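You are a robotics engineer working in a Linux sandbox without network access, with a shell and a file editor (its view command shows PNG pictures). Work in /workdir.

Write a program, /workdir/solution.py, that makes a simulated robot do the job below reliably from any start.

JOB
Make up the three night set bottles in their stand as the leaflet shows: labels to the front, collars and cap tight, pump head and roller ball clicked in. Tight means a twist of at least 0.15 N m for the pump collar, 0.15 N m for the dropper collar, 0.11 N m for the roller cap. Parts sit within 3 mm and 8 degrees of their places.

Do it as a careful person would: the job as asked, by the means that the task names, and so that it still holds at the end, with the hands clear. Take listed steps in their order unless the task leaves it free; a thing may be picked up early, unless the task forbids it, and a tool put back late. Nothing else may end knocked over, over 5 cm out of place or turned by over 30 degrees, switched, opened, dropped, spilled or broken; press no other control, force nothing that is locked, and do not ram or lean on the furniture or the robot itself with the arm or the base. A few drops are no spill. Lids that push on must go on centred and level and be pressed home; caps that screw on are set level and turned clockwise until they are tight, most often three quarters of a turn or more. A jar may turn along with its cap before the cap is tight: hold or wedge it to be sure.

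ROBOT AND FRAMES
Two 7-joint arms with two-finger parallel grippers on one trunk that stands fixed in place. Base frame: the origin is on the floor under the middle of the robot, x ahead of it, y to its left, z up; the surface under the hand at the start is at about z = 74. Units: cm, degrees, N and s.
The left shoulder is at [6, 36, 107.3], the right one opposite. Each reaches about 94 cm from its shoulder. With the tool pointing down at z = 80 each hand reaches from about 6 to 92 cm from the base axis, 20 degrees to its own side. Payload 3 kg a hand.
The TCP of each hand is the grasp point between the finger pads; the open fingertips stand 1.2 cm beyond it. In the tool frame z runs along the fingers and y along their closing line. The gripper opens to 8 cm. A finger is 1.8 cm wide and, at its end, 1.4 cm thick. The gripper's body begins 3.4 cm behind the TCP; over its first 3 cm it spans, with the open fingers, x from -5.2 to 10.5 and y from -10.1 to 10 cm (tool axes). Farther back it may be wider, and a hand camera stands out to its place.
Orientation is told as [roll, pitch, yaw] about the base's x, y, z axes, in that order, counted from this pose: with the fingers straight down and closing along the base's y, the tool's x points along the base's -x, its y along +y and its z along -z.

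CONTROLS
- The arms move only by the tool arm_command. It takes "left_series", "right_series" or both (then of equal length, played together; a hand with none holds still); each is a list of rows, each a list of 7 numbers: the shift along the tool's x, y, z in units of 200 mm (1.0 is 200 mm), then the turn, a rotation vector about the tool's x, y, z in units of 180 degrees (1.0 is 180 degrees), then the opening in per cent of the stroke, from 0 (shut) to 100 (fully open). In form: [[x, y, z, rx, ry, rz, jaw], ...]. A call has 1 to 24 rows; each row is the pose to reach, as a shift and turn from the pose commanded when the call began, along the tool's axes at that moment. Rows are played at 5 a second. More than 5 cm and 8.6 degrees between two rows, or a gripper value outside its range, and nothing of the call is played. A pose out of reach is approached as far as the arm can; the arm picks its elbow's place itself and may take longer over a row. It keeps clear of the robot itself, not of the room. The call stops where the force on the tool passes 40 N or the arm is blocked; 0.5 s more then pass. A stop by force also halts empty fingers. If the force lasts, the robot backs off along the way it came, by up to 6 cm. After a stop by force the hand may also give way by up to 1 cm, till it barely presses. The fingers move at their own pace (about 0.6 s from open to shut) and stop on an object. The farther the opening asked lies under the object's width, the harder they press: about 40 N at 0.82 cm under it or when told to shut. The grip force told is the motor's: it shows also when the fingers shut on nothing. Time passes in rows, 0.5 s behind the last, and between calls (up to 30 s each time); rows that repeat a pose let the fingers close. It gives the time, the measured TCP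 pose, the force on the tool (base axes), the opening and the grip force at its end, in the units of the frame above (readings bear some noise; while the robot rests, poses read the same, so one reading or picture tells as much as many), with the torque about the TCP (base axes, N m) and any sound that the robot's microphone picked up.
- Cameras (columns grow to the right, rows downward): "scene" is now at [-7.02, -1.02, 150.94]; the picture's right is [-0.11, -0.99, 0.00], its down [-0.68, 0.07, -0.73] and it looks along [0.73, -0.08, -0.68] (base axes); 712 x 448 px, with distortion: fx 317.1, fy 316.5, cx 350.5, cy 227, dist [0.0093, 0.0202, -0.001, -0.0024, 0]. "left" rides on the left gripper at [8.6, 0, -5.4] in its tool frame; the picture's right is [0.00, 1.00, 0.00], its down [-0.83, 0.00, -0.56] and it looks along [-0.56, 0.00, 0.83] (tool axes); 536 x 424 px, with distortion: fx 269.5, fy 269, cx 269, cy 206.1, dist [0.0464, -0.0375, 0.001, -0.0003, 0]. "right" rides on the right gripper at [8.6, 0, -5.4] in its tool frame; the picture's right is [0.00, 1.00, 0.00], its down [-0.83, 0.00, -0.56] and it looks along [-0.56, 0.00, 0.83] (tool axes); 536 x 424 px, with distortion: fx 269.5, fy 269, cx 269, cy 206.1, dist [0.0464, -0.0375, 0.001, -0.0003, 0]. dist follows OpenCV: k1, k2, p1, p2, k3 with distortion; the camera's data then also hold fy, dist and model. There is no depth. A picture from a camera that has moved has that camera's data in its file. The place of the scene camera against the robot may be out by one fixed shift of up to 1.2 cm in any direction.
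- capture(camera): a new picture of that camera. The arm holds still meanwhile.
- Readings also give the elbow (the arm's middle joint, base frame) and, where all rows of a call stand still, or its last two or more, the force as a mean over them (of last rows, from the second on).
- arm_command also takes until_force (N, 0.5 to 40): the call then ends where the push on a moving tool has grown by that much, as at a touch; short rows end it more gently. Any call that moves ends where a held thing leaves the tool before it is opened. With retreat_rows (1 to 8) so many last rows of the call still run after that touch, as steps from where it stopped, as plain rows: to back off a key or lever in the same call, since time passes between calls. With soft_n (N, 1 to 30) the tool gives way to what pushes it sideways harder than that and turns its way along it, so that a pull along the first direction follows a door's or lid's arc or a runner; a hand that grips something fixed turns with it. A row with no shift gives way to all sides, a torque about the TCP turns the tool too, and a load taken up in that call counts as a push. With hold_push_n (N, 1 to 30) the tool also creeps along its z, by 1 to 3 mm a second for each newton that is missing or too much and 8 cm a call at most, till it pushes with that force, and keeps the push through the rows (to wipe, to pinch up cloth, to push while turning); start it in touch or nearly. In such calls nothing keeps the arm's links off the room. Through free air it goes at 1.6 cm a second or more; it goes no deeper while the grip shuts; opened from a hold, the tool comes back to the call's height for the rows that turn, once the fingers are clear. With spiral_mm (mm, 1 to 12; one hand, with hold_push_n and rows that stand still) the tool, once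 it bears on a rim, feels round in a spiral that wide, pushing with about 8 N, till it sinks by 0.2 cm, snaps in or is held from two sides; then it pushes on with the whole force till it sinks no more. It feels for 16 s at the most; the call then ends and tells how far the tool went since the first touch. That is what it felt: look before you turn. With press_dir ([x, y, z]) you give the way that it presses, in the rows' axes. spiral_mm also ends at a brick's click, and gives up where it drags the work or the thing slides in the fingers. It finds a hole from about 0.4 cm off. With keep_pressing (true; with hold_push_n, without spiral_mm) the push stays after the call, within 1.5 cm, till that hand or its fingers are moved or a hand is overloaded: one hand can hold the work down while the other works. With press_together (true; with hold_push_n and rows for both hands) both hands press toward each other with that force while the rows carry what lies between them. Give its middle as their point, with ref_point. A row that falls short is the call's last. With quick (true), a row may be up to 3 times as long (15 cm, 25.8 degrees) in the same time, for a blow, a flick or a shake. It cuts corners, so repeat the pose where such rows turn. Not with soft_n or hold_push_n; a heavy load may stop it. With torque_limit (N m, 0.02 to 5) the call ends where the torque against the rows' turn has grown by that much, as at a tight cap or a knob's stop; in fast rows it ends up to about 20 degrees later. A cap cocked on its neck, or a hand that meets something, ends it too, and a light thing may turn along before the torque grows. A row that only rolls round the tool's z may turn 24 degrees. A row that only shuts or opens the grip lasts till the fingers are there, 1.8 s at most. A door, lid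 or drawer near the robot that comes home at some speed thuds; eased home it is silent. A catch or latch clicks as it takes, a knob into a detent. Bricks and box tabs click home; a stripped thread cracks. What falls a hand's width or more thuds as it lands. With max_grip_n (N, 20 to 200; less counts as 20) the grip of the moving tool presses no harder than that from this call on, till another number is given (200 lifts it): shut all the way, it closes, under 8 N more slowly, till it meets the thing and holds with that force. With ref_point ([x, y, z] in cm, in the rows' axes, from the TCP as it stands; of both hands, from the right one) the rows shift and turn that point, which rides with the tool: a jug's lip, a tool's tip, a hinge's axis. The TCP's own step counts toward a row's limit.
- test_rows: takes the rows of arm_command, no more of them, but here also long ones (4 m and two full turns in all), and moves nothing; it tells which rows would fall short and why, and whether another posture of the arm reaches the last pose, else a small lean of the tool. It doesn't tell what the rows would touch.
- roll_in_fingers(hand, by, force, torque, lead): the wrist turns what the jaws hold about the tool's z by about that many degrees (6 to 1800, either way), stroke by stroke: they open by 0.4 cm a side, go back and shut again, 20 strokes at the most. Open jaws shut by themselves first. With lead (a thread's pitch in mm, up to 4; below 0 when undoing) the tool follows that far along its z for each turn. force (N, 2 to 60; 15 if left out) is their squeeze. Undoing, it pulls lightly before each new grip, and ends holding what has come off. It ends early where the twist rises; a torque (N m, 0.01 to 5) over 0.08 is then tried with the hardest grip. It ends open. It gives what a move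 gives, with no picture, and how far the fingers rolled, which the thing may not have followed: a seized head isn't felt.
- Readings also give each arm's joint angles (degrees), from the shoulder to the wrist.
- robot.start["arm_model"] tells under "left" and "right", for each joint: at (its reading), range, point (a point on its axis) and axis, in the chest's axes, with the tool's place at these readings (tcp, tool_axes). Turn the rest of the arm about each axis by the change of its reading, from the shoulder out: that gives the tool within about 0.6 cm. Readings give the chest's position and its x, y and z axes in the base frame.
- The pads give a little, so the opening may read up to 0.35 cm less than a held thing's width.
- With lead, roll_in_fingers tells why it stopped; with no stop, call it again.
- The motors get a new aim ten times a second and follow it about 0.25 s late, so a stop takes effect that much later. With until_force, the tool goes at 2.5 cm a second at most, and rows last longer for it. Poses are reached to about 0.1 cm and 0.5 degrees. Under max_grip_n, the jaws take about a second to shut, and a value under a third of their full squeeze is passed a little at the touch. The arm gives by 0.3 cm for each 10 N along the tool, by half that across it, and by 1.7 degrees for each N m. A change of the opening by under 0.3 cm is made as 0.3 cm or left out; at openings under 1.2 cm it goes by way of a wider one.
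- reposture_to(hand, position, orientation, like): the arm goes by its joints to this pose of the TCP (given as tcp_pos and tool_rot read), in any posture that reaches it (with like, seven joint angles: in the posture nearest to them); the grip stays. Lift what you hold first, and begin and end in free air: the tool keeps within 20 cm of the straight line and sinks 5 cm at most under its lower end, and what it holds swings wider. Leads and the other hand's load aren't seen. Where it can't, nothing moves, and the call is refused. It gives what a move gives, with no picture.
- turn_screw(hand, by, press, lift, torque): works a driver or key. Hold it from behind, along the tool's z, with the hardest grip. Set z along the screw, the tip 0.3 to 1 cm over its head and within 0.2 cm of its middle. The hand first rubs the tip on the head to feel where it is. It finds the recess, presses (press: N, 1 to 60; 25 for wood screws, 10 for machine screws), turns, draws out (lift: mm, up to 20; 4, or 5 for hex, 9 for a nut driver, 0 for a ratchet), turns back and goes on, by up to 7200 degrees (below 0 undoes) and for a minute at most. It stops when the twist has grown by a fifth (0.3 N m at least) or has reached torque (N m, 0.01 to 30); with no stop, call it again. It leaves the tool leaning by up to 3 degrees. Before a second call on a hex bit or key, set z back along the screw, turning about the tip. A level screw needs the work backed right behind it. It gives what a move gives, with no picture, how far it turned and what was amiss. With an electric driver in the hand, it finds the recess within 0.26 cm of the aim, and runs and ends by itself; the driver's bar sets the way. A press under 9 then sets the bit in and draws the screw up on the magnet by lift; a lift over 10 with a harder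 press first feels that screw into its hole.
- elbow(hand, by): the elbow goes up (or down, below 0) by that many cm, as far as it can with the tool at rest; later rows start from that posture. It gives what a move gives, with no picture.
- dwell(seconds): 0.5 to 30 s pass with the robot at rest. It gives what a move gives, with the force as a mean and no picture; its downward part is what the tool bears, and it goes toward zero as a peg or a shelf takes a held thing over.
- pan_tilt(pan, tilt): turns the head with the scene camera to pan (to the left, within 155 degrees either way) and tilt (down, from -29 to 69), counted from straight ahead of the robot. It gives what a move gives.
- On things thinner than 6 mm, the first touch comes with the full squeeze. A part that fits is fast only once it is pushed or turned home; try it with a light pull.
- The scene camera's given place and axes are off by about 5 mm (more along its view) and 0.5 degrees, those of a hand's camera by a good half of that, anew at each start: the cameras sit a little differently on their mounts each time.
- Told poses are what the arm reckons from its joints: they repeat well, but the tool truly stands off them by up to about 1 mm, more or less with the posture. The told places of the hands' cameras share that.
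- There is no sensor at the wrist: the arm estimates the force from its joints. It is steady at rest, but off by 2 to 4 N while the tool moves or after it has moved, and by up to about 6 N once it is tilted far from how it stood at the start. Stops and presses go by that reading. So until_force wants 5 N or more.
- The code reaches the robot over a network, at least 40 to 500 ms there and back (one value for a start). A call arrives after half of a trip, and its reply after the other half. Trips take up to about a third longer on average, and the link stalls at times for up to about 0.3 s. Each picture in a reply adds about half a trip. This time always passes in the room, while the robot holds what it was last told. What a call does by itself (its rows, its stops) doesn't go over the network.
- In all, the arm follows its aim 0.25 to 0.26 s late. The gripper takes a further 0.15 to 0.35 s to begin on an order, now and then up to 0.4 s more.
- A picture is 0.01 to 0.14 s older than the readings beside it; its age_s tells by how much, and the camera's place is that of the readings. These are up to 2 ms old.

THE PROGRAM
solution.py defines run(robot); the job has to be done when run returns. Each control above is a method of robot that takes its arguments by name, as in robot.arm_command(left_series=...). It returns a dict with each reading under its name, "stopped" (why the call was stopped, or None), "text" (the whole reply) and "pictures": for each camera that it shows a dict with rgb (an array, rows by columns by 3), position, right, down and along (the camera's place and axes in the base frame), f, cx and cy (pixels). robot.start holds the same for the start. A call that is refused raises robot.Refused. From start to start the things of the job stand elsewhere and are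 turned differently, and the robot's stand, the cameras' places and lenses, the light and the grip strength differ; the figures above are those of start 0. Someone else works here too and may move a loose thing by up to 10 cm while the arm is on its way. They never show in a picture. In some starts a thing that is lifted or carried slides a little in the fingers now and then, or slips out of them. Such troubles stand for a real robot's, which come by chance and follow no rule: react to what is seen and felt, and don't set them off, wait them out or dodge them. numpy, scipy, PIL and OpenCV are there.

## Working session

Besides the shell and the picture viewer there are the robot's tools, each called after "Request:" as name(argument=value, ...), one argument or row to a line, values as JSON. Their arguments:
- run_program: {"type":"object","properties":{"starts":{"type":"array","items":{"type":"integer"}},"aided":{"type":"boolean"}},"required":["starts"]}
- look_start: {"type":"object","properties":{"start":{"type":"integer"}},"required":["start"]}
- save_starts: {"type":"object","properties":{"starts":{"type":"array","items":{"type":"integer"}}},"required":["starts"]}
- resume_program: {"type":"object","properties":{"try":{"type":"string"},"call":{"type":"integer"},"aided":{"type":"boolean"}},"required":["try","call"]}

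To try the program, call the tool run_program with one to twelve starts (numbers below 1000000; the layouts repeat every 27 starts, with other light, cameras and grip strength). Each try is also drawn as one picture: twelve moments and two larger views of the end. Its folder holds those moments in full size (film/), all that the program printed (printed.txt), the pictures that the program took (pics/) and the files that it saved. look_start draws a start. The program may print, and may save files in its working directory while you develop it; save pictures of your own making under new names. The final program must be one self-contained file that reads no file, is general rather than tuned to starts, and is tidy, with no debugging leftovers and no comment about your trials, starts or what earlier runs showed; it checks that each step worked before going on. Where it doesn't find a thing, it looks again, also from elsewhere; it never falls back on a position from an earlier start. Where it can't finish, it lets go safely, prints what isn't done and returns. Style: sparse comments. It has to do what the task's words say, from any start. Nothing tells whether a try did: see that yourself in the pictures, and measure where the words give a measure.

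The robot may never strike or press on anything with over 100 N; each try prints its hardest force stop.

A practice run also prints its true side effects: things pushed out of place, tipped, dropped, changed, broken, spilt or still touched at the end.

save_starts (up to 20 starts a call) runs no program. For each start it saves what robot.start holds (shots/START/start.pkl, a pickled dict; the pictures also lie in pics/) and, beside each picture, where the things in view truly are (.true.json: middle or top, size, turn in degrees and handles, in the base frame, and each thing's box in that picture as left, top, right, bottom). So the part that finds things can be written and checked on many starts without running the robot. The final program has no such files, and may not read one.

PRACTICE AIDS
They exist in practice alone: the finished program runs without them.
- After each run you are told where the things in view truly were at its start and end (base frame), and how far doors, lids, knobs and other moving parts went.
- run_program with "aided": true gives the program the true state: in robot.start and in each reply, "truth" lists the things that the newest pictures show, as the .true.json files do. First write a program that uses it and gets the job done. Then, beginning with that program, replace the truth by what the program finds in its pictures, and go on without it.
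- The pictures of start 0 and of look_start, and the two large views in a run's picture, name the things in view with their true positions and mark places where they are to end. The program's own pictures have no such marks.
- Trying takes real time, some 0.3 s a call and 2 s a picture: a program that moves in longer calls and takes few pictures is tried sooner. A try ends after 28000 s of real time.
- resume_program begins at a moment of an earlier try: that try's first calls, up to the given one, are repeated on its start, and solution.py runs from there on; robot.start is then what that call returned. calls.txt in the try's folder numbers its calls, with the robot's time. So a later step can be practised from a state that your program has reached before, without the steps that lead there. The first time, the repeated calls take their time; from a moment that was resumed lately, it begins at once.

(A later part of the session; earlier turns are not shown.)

Request:
run_program(
  starts=[66,67,68,69,70,71,72,73,74,75,76,77],
  aided=true,
)

```text
start 66: the program ran to its end; ended at 767 s after 415 calls; force stops 0; side effects: none; picture: runs/089_start66/film.png
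truly, at the start (base frame, cm): bottle stand middle [75.0, 5.0, 75.4], turned -90.0 degrees; lotion bottle middle [76.0, 34.5, 79.4], turned -76.0 degrees; serum bottle middle [78.6, -15.3, 78.4], turned -113.0 degrees; eye gel bottle middle [76.0, 24.0, 78.0], turned -102.0 degrees; pump stem middle [76.5, 41.0, 79.8], turned -90.0 degrees; dropper pipette middle [78.4, -32.3, 79.2], turned -93.0 degrees; pump collar middle [69.0, 37.0, 75.3], turned -90.0 degrees; pump head middle [69.3, 27.8, 75.3], turned -20.0 degrees; dropper collar middle [71.5, -18.5, 75.3], turned -93.0 degrees; roller ball middle [71.4, -32.0, 75.7], turned -93.0 degrees; roller cap middle [75.2, -24.7, 76.0], turned -93.0 degrees; right serum tray middle [75.3, -22.7, 77.3], turned -93.0 degrees; left serum tray middle [73.0, 31.5, 78.2], turned -90.0 degrees
truly, at the end (base frame, cm): bottle stand middle [72.0, 3.0, 75.4], turned -90.0 degrees; lotion bottle middle [72.0, 9.4, 79.8], turned -90.0 degrees; serum bottle middle [72.0, 3.0, 78.8], turned -91.0 degrees; eye gel bottle middle [72.0, -3.1, 78.4], turned -90.0 degrees; pump stem middle [72.1, 9.4, 82.7], turned -111.0 degrees; dropper pipette middle [78.4, -32.3, 79.2], turned -93.0 degrees; pump collar middle [72.0, 9.4, 85.2], turned -101.0 degrees; pump head middle [69.3, 27.8, 75.3], turned -20.0 degrees; dropper collar middle [71.5, -18.5, 75.3], turned -93.0 degrees; roller ball middle [71.4, -32.0, 75.7], turned -93.0 degrees; roller cap middle [75.2, -24.7, 76.0], turned -93.0 degrees; right serum tray middle [75.3, -22.7, 77.3], turned -93.0 degrees; left serum tray middle [73.0, 31.5, 78.2], turned -90.0 degrees
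Not done: pump collar, pump head, pipette, dropper collar, roller ball, roller cap
ABORTED

start 67: the program ran to its end; ended at 1137 s after 807 calls; force stops 0; side effects: none; picture: runs/089_start67/film.png
truly, at the start (base frame, cm): bottle stand middle [72.2, 5.5, 75.4], turned -86.0 degrees; lotion bottle middle [76.0, 34.5, 79.4], turned -76.0 degrees; serum bottle middle [75.9, -15.3, 78.4], turned -97.0 degrees; eye gel bottle middle [76.0, 24.0, 78.0], turned -102.0 degrees; pump stem middle [76.5, 41.0, 79.8], turned -90.0 degrees; dropper pipette middle [80.3, -31.7, 79.2], turned -77.0 degrees; pump collar middle [69.0, 37.0, 75.3], turned -90.0 degrees; pump head middle [69.3, 27.8, 75.3], turned -20.0 degrees; dropper collar middle [69.9, -20.3, 75.3], turned -77.0 degrees; roller ball middle [73.5, -33.3, 75.7], turned -77.0 degrees; roller cap middle [75.2, -25.2, 76.0], turned -77.0 degrees; left serum tray middle [73.0, 31.5, 78.2], turned -90.0 degrees; right serum tray middle [74.7, -23.2, 77.3], turned -77.0 degrees
truly, at the end (base frame, cm): bottle stand middle [72.2, 5.5, 75.4], turned -86.0 degrees; lotion bottle middle [71.7, 11.9, 79.8], turned -86.0 degrees; serum bottle middle [72.2, 5.5, 78.8], turned -86.0 degrees; eye gel bottle middle [72.6, -0.4, 78.4], turned -85.0 degrees; pump stem middle [71.8, 11.8, 82.2], turned 137.0 degrees; dropper pipette middle [80.3, -31.7, 79.2], turned -77.0 degrees; pump collar middle [71.7, 11.9, 84.5], turned -139.0 degrees; pump head middle [71.1, 12.0, 87.2], turned -101.0 degrees; dropper collar middle [69.9, -20.3, 75.3], turned -77.0 degrees; roller ball middle [73.5, -33.3, 75.7], turned -77.0 degrees; roller cap middle [75.2, -25.2, 76.0], turned -77.0 degrees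; left serum tray middle [73.0, 31.5, 78.2], turned -90.0 degrees; night set leaflet middle [101.5, 17.4, 87.3], turned -92.0 degrees; right serum tray middle [74.7, -23.2, 77.3], turned -77.0 degrees
Not done: pump head, pipette, dropper collar, roller ball, roller cap
ABORTED

start 68: the program ran to its end; ended at 1814 s after 913 calls; force stops 0; side effects: eye flask on the floor; eye roller on the floor; eye cap on the floor; picture: runs/089_start68/film.png
truly, at the start (base frame, cm): bottle stand middle [72.0, -9.2, 75.4], turned -91.0 degrees; lotion bottle middle [76.0, 19.5, 79.4], turned -76.0 degrees; serum bottle middle [79.0, -29.2, 78.4], turned -116.0 degrees; eye gel bottle middle [76.0, 9.0, 78.0], turned -102.0 degrees; pump stem middle [76.5, 26.0, 79.8], turned -90.0 degrees; dropper pipette middle [77.8, -46.2, 79.2], turned -96.0 degrees; pump collar middle [69.0, 22.0, 75.3], turned -90.0 degrees; pump head middle [69.2, 12.8, 75.3], turned -20.0 degrees; dropper collar middle [71.7, -32.0, 75.3], turned -96.0 degrees; roller ball middle [70.8, -45.5, 75.7], turned -96.0 degrees; roller cap middle [75.1, -38.4, 76.0], turned -96.0 degrees; left serum tray middle [73.0, 16.5, 78.2], turned -90.0 degrees; right serum tray middle [75.3, -36.4, 77.3], turned -96.0 degrees
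truly, at the end (base frame, cm): bottle stand middle [64.1, -8.1, 75.4], turned -91.0 degrees; lotion bottle middle [64.3, -1.8, 79.8], turned -92.0 degrees; serum bottle middle [64.1, -8.1, 78.8], turned -91.0 degrees; eye gel bottle middle [17.0, -19.8, 1.3], turned 102.0 degrees; pump stem middle [64.4, -1.8, 82.2], turned -130.0 degrees; dropper pipette middle [64.1, -8.2, 81.4], turned -145.0 degrees; pump collar middle [64.3, -1.8, 84.5], turned 134.0 degrees; pump head middle [63.6, -1.8, 87.2], turned -90.0 degrees; dropper collar middle [64.1, -8.1, 82.5], turned 136.0 degrees; right serum tray middle [75.3, -36.4, 77.3], turned -96.0 degrees; left serum tray middle [73.0, 16.5, 78.2], turned -90.0 degrees; night set leaflet middle [102.5, -2.0, 87.3], turned -89.0 degrees
Not done: roller cap
ABORTED

start 69: the program ran to its end; ended at 2233 s after 1614 calls; force stops 0; side effects: none; picture: runs/089_start69/film.png
truly, at the start (base frame, cm): bottle stand middle [74.3, 4.5, 75.4], turned -87.0 degrees; lotion bottle middle [75.6, 33.3, 79.4], turned -74.0 degrees; serum bottle middle [77.7, -14.8, 78.4], turned -108.0 degrees; eye gel bottle middle [75.9, 22.8, 78.0], turned -100.0 degrees; pump stem middle [75.8, 39.8, 79.8], turned -88.0 degrees; dropper pipette middle [78.9, -31.8, 79.2], turned -88.0 degrees; pump collar middle [68.5, 35.5, 75.3], turned -88.0 degrees; pump head middle [69.0, 26.3, 75.3], turned -18.0 degrees; dropper collar middle [70.9, -18.6, 75.3], turned -88.0 degrees; roller ball middle [71.9, -32.1, 75.7], turned -88.0 degrees; roller cap middle [75.1, -24.4, 76.0], turned -88.0 degrees; right serum tray middle [75.0, -22.4, 77.3], turned -88.0 degrees; left serum tray middle [72.7, 30.2, 78.2],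 turned -88.0 degrees
truly, at the end (base frame, cm): bottle stand middle [71.4, 3.6, 75.4], turned -87.0 degrees; lotion bottle middle [71.1, 10.0, 79.8], turned -87.0 degrees; serum bottle middle [71.4, 3.6, 78.8], turned -88.0 degrees; eye gel bottle middle [81.9, 3.3, 75.3], turned 156.0 degrees; pump stem middle [71.2, 10.0, 82.2], turned -146.0 degrees; dropper pipette middle [71.4, 3.6, 81.4], turned -142.0 degrees; pump collar middle [71.1, 10.0, 84.5], turned -106.0 degrees; pump head middle [70.4, 9.9, 87.2], turned -88.0 degrees; dropper collar middle [71.4, 3.6, 82.5], turned 147.0 degrees; roller cap middle [86.1, 1.0, 75.3], turned 62.0 degrees; left serum tray middle [72.7, 30.2, 78.2], turned -88.0 degrees
ABORTED

start 70: the program ran to its end; ended at 782 s after 524 calls; force stops 0; side effects: none; picture: runs/089_start70/film.png
truly, at the start (base frame, cm): bottle stand middle [72.2, 0.3, 75.4], turned -88.0 degrees; lotion bottle middle [76.0, 29.5, 79.4], turned -76.0 degrees; serum bottle middle [76.1, -20.0, 78.4], turned -103.0 degrees; eye gel bottle middle [76.0, 19.0, 78.0], turned -102.0 degrees; pump stem middle [76.5, 36.0, 79.8], turned -90.0 degrees; dropper pipette middle [78.7, -36.9, 79.2], turned -83.0 degrees; pump collar middle [69.0, 32.0, 75.3], turned -90.0 degrees; pump head middle [69.3, 22.8, 75.3], turned -20.0 degrees; dropper collar middle [69.6, -24.4, 75.3], turned -83.0 degrees; roller cap middle [74.3, -29.8, 76.0], turned -83.0 degrees; left serum tray middle [73.0, 26.5, 78.2], turned -90.0 degrees
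truly, at the end (base frame, cm): bottle stand middle [70.1, 1.3, 75.4], turned -87.0 degrees; lotion bottle middle [69.8, 7.7, 79.8], turned -88.0 degrees; serum bottle middle [70.2, 1.3, 78.8], turned -87.0 degrees; eye gel bottle middle [70.4, -4.7, 78.4], turned -87.0 degrees; pump stem middle [69.9, 7.7, 82.2], turned -105.0 degrees; dropper pipette middle [78.7, -36.9, 79.2], turned -83.0 degrees; pump collar middle [69.8, 7.7, 84.5], turned -178.0 degrees; pump head middle [69.1, 7.9, 87.2], turned -101.0 degrees; dropper collar middle [69.6, -24.4, 75.3], turned -83.0 degrees; roller ball middle [71.8, -37.7, 75.7], turned -83.0 degrees; roller cap middle [74.3, -29.8, 76.0], turned -83.0 degrees; left serum tray middle [73.0, 26.5, 78.2], turned -90.0 degrees; night set leaflet middle [103.1, -2.4, 87.3], turned -89.0 degrees; right serum tray middle [74.1, -27.9, 77.3], turned -83.0 degrees
Not done: pump head, pipette, dropper collar, roller ball, roller cap
ABORTED

start 71: the program ran to its end; ended at 1375 s after 830 calls; force stops 0; side effects: none; picture: runs/089_start71/film.png
truly, at the start (base frame, cm): bottle stand middle [72.3, -5.4, 75.4], turned -83.0 degrees; lotion bottle middle [76.0, 24.5, 79.4], turned -76.0 degrees; serum bottle middle [78.6, -27.9, 78.4], turned -118.0 degrees; eye gel bottle middle [76.0, 14.0, 78.0], turned -102.0 degrees; pump stem middle [76.5, 31.0, 79.8], turned -90.0 degrees; dropper pipette middle [76.7, -44.8, 79.2], turned -98.0 degrees; pump collar middle [69.0, 27.0, 75.3], turned -90.0 degrees; pump head middle [69.3, 17.8, 75.3], turned -20.0 degrees; dropper collar middle [71.2, -30.4, 75.3], turned -98.0 degrees; roller ball middle [69.8, -43.8, 75.7], turned -98.0 degrees; roller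 cap middle [74.3, -36.9, 76.0], turned -98.0 degrees; left serum tray middle [73.0, 21.5, 78.2], turned -90.0 degrees; right serum tray middle [74.6, -34.9, 77.3], turned -98.0 degrees
truly, at the end (base frame, cm): bottle stand middle [63.4, -7.4, 75.4], turned -87.0 degrees; lotion bottle middle [63.0, -1.0, 79.8], turned -87.0 degrees; serum bottle middle [63.4, -7.4, 78.8], turned -87.0 degrees; eye gel bottle middle [63.7, -13.4, 78.4], turned -89.0 degrees; pump stem middle [63.2, -1.1, 82.2], turned -146.0 degrees; dropper pipette middle [63.3, -7.5, 81.4], turned -149.0 degrees; pump collar middle [63.0, -1.0, 84.5], turned -164.0 degrees; pump head middle [62.3, -1.1, 87.2], turned -90.0 degrees; dropper collar middle [63.4, -7.4, 82.5], turned 134.0 degrees; roller cap middle [63.7, -13.4, 82.4], turned 54.0 degrees; right serum tray middle [74.6, -35.0, 77.3], turned -98.0 degrees

start 72: the program ran to its end; ended at 1187 s after 726 calls; force stops 0; side effects: none; picture: runs/089_start72/film.png
truly, at the start (base frame, cm): bottle stand middle [72.6, -11.2, 75.4], turned -90.0 degrees; lotion bottle middle [75.7, 17.8, 79.4], turned -76.0 degrees; serum bottle middle [77.1, -30.4, 78.4], turned -108.0 degrees; eye gel bottle middle [75.7, 7.3, 78.0], turned -102.0 degrees; pump stem middle [76.2, 24.3, 79.8], turned -90.0 degrees; dropper pipette middle [78.3, -47.4, 79.2], turned -88.0 degrees; pump collar middle [68.7, 20.3, 75.3], turned -90.0 degrees; pump head middle [68.9, 11.1, 75.3], turned -20.0 degrees; dropper collar middle [70.2, -34.2, 75.3], turned -88.0 degrees; roller ball middle [71.3, -47.7, 75.7], turned -88.0 degrees; roller cap middle [74.5, -40.0, 76.0], turned -88.0 degrees; right serum tray middle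 [74.4, -38.0, 77.3], turned -88.0 degrees; left serum tray middle [72.7, 14.8, 78.2], turned -90.0 degrees
truly, at the end (base frame, cm): bottle stand middle [61.6, -10.3, 75.4], turned -90.0 degrees; lotion bottle middle [61.6, -3.9, 79.8], turned -88.0 degrees; serum bottle middle [61.7, -10.3, 78.8], turned -91.0 degrees; eye gel bottle middle [61.6, -16.3, 78.4], turned -92.0 degrees; pump stem middle [61.8, -3.9, 82.2], turned 166.0 degrees; dropper pipette middle [61.7, -10.3, 81.4], turned -122.0 degrees; pump collar middle [61.6, -3.9, 84.5], turned 60.0 degrees; pump head middle [61.0, -3.8, 87.2], turned -91.0 degrees; dropper collar middle [61.7, -10.3, 82.5], turned 145.0 degrees; roller cap middle [61.6, -16.3, 82.4], turned 60.0 degrees; right serum tray middle [74.4, -38.1, 77.3], turned -88.0 degrees

start 73: the program ran to its end; ended at 1227 s after 778 calls; force stops 0; side effects: none; picture: runs/089_start73/film.png
truly, at the start (base frame, cm): bottle stand middle [75.0, 0.0, 75.4], turned -90.0 degrees; lotion bottle middle [77.5, 28.5, 79.4], turned -79.0 degrees; serum bottle middle [76.4, -19.4, 78.4], turned -113.0 degrees; eye gel bottle middle [76.9, 18.0, 78.0], turned -105.0 degrees; pump stem middle [78.3, 34.9, 79.8], turned -93.0 degrees; dropper pipette middle [75.9, -36.4, 79.2], turned -93.0 degrees; pump collar middle [70.6, 31.3, 75.3], turned -93.0 degrees; pump head middle [70.3, 22.1, 75.3], turned -23.0 degrees; dropper collar middle [69.2, -22.5, 75.3], turned -93.0 degrees; roller ball middle [68.9, -36.0, 75.7], turned -93.0 degrees; roller cap middle [72.9, -28.7, 76.0], turned -93.0 degrees; right serum tray middle [73.0, -26.7, 77.3], turned -93.0 degrees; left serum tray middle [74.3, 25.6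, 78.2], turned -93.0 degrees
truly, at the end (base frame, cm): bottle stand middle [69.9, 1.0, 75.4], turned -90.0 degrees; lotion bottle middle [69.9, 7.4, 79.8], turned -90.0 degrees; serum bottle middle [70.0, 1.0, 78.8], turned -90.0 degrees; eye gel bottle middle [70.0, -5.0, 78.4], turned -92.0 degrees; pump stem middle [70.1, 7.4, 82.2], turned 141.0 degrees; dropper pipette middle [70.0, 1.0, 81.4], turned -139.0 degrees; pump collar middle [69.9, 7.4, 84.5], turned 37.0 degrees; pump head middle [69.3, 7.4, 87.2], turned -88.0 degrees; dropper collar middle [70.0, 1.0, 82.5], turned 136.0 degrees; roller cap middle [70.0, -5.0, 82.4], turned 144.0 degrees; right serum tray middle [73.0, -26.7, 77.3], turned -93.0 degrees; left serum tray middle [74.3, 25.6, 78.2], turned -93.0 degrees

start 74: the program ran to its end; ended at 1392 s after 822 calls; force stops 0; side effects: none; picture: runs/089_start74/film.png
truly, at the start (base frame, cm): bottle stand middle [72.0, 0.3, 75.4], turned -93.0 degrees; lotion bottle middle [76.0, 29.5, 79.4], turned -76.0 degrees; serum bottle middle [78.4, -19.2, 78.4], turned -117.0 degrees; eye gel bottle middle [76.0, 19.0, 78.0], turned -102.0 degrees; pump stem middle [76.5, 36.0, 79.8], turned -90.0 degrees; dropper pipette middle [76.9, -36.1, 79.2], turned -97.0 degrees; pump collar middle [69.0, 32.0, 75.3], turned -90.0 degrees; pump head middle [69.3, 22.8, 75.3], turned -20.0 degrees; dropper collar middle [71.0, -21.8, 75.3], turned -97.0 degrees; roller ball middle [69.9, -35.3, 75.7], turned -97.0 degrees; roller cap middle [74.3, -28.3, 76.0], turned -97.0 degrees; right serum tray middle [74.5, -26.3, 77.3], turned -97.0 degrees; left serum tray middle [73.0, 26.5, 78.2], turned -90.0 degrees
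truly, at the end (base frame, cm): bottle stand middle [72.0, 0.3, 75.4], turned -94.0 degrees; lotion bottle middle [72.4, 6.7, 79.8], turned -92.0 degrees; serum bottle middle [72.0, 0.3, 78.8], turned -94.0 degrees; eye gel bottle middle [71.6, -5.7, 78.4], turned -95.0 degrees; pump stem middle [72.5, 6.7, 82.2], turned -142.0 degrees; dropper pipette middle [72.0, 0.3, 81.4], turned -62.0 degrees; pump collar middle [72.4, 6.7, 84.5], turned -9.0 degrees; pump head middle [71.7, 6.7, 87.2], turned -94.0 degrees; dropper collar middle [72.0, 0.3, 82.5], turned 131.0 degrees; roller cap middle [71.6, -5.7, 82.4], turned 138.0 degrees; left serum tray middle [73.0, 26.5, 78.2], turned -90.0 degrees; right serum tray middle [74.5, -26.3, 77.3], turned -97.0 degrees

start 75: the program ran to its end; ended at 1543 s after 807 calls; force stops 0; side effects: none; picture: runs/089_start75/film.png
truly, at the start (base frame, cm): bottle stand middle [81.9, -8.4, 75.4], turned 160.0 degrees; lotion bottle middle [83.4, 22.8, 79.4], turned -84.0 degrees; serum bottle middle [80.7, -25.1, 78.4], turned -100.0 degrees; eye gel bottle middle [81.9, 12.4, 78.0], turned -110.0 degrees; pump stem middle [84.7, 29.2, 79.8], turned -98.0 degrees; pump collar middle [76.8, 26.2, 75.3], turned -98.0 degrees; pump head middle [75.7, 17.1, 75.3], turned -28.0 degrees; dropper collar middle [74.4, -29.7, 75.3], turned -80.0 degrees; roller ball middle [77.3, -42.9, 75.7], turned -80.0 degrees; roller cap middle [79.4, -34.9, 76.0], turned -80.0 degrees; left serum tray middle [80.0, 20.2, 78.2], turned -98.0 degrees; right serum tray middle [79.1, -33.0, 77.3], turned -80.0 degrees
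truly, at the end (base frame, cm): bottle stand middle [67.0, -4.5, 75.4], turned -91.0 degrees; lotion bottle middle [67.0, 1.8, 79.8], turned -91.0 degrees; serum bottle middle [67.0, -4.5, 78.8], turned -92.0 degrees; eye gel bottle middle [66.9, -10.5, 78.4], turned -93.0 degrees; dropper pipette middle [67.0, -4.5, 81.4], turned -126.0 degrees; pump collar middle [67.0, 1.8, 84.5], turned 129.0 degrees; pump head middle [66.3, 1.8, 87.2], turned -90.0 degrees; dropper collar middle [67.0, -4.5, 82.5], turned 151.0 degrees; roller cap middle [66.9, -10.5, 82.4], turned 67.0 degrees

start 76: the program ran to its end; ended at 2401 s after 1526 calls; force stops 0; side effects: none; picture: runs/089_start76/film.png
truly, at the start (base frame, cm): bottle stand middle [75.0, -10.0, 75.4], turned -90.0 degrees; lotion bottle middle [76.0, 19.5, 79.4], turned -76.0 degrees; serum bottle middle [76.6, -30.4, 78.4], turned -115.0 degrees; eye gel bottle middle [76.0, 9.0, 78.0], turned -102.0 degrees; pump stem middle [76.5, 26.0, 79.8], turned -90.0 degrees; dropper pipette middle [75.7, -47.4, 79.2], turned -95.0 degrees; pump collar middle [69.0, 22.0, 75.3], turned -90.0 degrees; pump head middle [69.2, 12.8, 75.3], turned -20.0 degrees; dropper collar middle [69.3, -33.3, 75.3], turned -95.0 degrees; roller ball middle [68.7, -46.8, 75.7], turned -95.0 degrees; roller cap middle [72.8, -39.6, 76.0], turned -95.0 degrees; left serum tray middle [73.0, 16.5, 78.2], turned -90.0 degrees; right serum tray middle [73.0, -37.6, 77.3], turned -95.0 degrees
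truly, at the end (base frame, cm): bottle stand middle [63.1, -8.7, 75.4], turned -90.0 degrees; lotion bottle middle [63.1, -2.2, 79.8], turned -90.0 degrees; serum bottle middle [63.0, -8.7, 78.8], turned -90.0 degrees; eye gel bottle middle [63.1, -14.7, 78.4], turned -91.0 degrees; pump stem middle [63.2, -2.2, 82.8], turned 59.0 degrees; pump collar middle [63.1, -2.2, 85.1], turned 62.0 degrees; pump head middle [69.3, 12.8, 75.3], turned -20.0 degrees; dropper collar middle [69.3, -33.3, 75.3], turned -95.0 degrees; left serum tray middle [73.0, 16.5, 78.2], turned -90.0 degrees; right serum tray middle [73.0, -37.6, 77.3], turned -95.0 degrees; night set leaflet middle [104.9, 1.0, 87.3], turned -85.0 degrees
ABORTED

start 77: the program ran to its end; ended at 395 s after 240 calls; force stops 4, the hardest at 58 N; side effects: serum tray0 is still touched; picture: runs/089_start77/film.png
truly, at the start (base frame, cm): bottle stand middle [80.0, 5.0, 75.4], turned -90.0 degrees; lotion bottle middle [81.0, 34.5, 79.4], turned -76.0 degrees; serum bottle middle [83.8, -18.1, 78.4], turned -121.0 degrees; eye gel bottle middle [81.0, 24.0, 78.0], turned -102.0 degrees; pump stem middle [81.5, 41.0, 79.8], turned -90.0 degrees; dropper pipette middle [81.0, -34.8, 79.2], turned -101.0 degrees; pump collar middle [74.0, 37.0, 75.3], turned -90.0 degrees; pump head middle [74.3, 27.8, 75.3], turned -20.0 degrees; dropper collar middle [76.3, -20.1, 75.3], turned -101.0 degrees; roller ball middle [74.1, -33.5, 75.7], turned -101.0 degrees; roller cap middle [79.0, -26.8, 76.0], turned -101.0 degrees; left serum tray middle [78.0, 31.5, 78.2], turned -90.0 degrees
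truly, at the end (base frame, cm): bottle stand middle [71.0, 4.0, 75.4], turned -90.0 degrees; lotion bottle middle [71.0, 10.4, 79.8], turned -89.0 degrees; serum bottle middle [71.0, 4.0, 78.8], turned -89.0 degrees; eye gel bottle middle [71.1, -1.9, 78.4], turned -90.0 degrees; pump stem middle [71.1, 10.4, 83.1], turned -89.0 degrees; dropper pipette middle [81.0, -34.8, 79.2], turned -101.0 degrees; pump collar middle [82.6, 38.1, 75.3], turned -95.0 degrees; pump head middle [74.6, 27.8, 75.3], turned -20.0 degrees; dropper collar middle [76.3, -20.1, 75.3], turned -101.0 degrees; roller ball middle [74.1, -33.5, 75.7], turned -101.0 degrees; roller cap middle [79.0, -26.8, 76.0], turned -101.0 degrees; left serum tray middle [78.3, 31.5, 78.2], turned -90.0 degrees; night set leaflet middle [105.7, 4.2, 87.3], turned -89.0 degrees
Not done: pump collar, pump head, pipette, dropper collar, roller ball, roller cap
ABORTED
```

```bash
cd /workdir; ls dev; wc -l dev/*.py
```

```text
a1.py
a2.py
a3.py
a4.py
arm.py
bench.py
build.sh
calib.py
core.py
data.py
dbg.py
dims.pkl
exp1.py
exp2.py
exp3.py
exp4.py
exp5.py
exp6.py
exp7.py
exp8.py
find.py
fitdims.py
fl.sh
head5.py
head6.py
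job.py
lg.sh
lib0.py
lv.py
mk.sh
mkres.py
mont.py
mounts.pkl
obs.py
obs2.py
obs3.py
off.py
old
r069.npy
r069.pkl
res.py
s.sh
shapes.py
shp.py
sl.sh
t1.py
t10.py
t11.py
t12.py
t13.py
t14.py
t15.py
t16.py
t17.py
t18.py
t19.py
t2.py
t20.py
t21.py
t22.py
t23.py
t24.py
t25.py
t26.py
t27.py
t28.py
t29.py
t3.py
t30.py
t31.py
t32.py
t33.py
t4.py
t5.py
t6.py
t7.py
t8.py
t9.py
tr.py
x1.py
x10.py
x11.py
x12.py
x13.py
x14.py
x15.py
x16.py
x17.py
x18.py
x19.py
x2.py
x20.py
x21.py
x3.py
x4.py
x5.py
x6.py
x7.py
x8.py
x9.py
    17 dev/a1.py
    26 dev/a2.py
    24 dev/a3.py
    11 dev/a4.py
   197 dev/arm.py
   288 dev/bench.py
    48 dev/calib.py
   345 dev/core.py
    34 dev/data.py
   100 dev/dbg.py
   103 dev/exp1.py
    41 dev/exp2.py
   149 dev/exp3.py
   141 dev/exp4.py
   133 dev/exp5.py
   126 dev/exp6.py
   140 dev/exp7.py
    22 dev/exp8.py
    77 dev/find.py
    43 dev/fitdims.py
   117 dev/head5.py
   131 dev/head6.py
   411 dev/job.py
    26 dev/lib0.py
    11 dev/lv.py
    37 dev/mkres.py
    18 dev/mont.py
    27 dev/obs.py
    13 dev/obs2.py
     7 dev/obs3.py
    33 dev/off.py
    19 dev/res.py
   137 dev/shapes.py
    45 dev/shp.py
    13 dev/t1.py
    16 dev/t10.py
    11 dev/t11.py
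    34 dev/t12.py
     7 dev/t13.py
    10 dev/t14.py
     9 dev/t15.py
    22 dev/t16.py
    10 dev/t17.py
    55 dev/t18.py
    12 dev/t19.py
    32 dev/t2.py
     9 dev/t20.py
     6 dev/t21.py
    27 dev/t22.py
    25 dev/t23.py
    16 dev/t24.py
    21 dev/t25.py
    20 dev/t26.py
    22 dev/t27.py
    25 dev/t28.py
    13 dev/t29.py
    26 dev/t3.py
    32 dev/t30.py
    14 dev/t31.py
    38 dev/t32.py
    37 dev/t33.py
    12 dev/t4.py
    41 dev/t5.py
     8 dev/t6.py
    25 dev/t7.py
    16 dev/t8.py
    10 dev/t9.py
     8 dev/tr.py
    38 dev/x1.py
    10 dev/x10.py
    20 dev/x11.py
    20 dev/x12.py
    17 dev/x13.py
    10 dev/x14.py
    19 dev/x15.py
    29 dev/x16.py
    24 dev/x17.py
    14 dev/x18.py
    19 dev/x19.py
    37 dev/x2.py
    32 dev/x20.py
    33 dev/x21.py
    38 dev/x3.py
    36 dev/x4.py
    41 dev/x5.py
    46 dev/x6.py
    35 dev/x7.py
    25 dev/x8.py
    45 dev/x9.py
  4367 total
```

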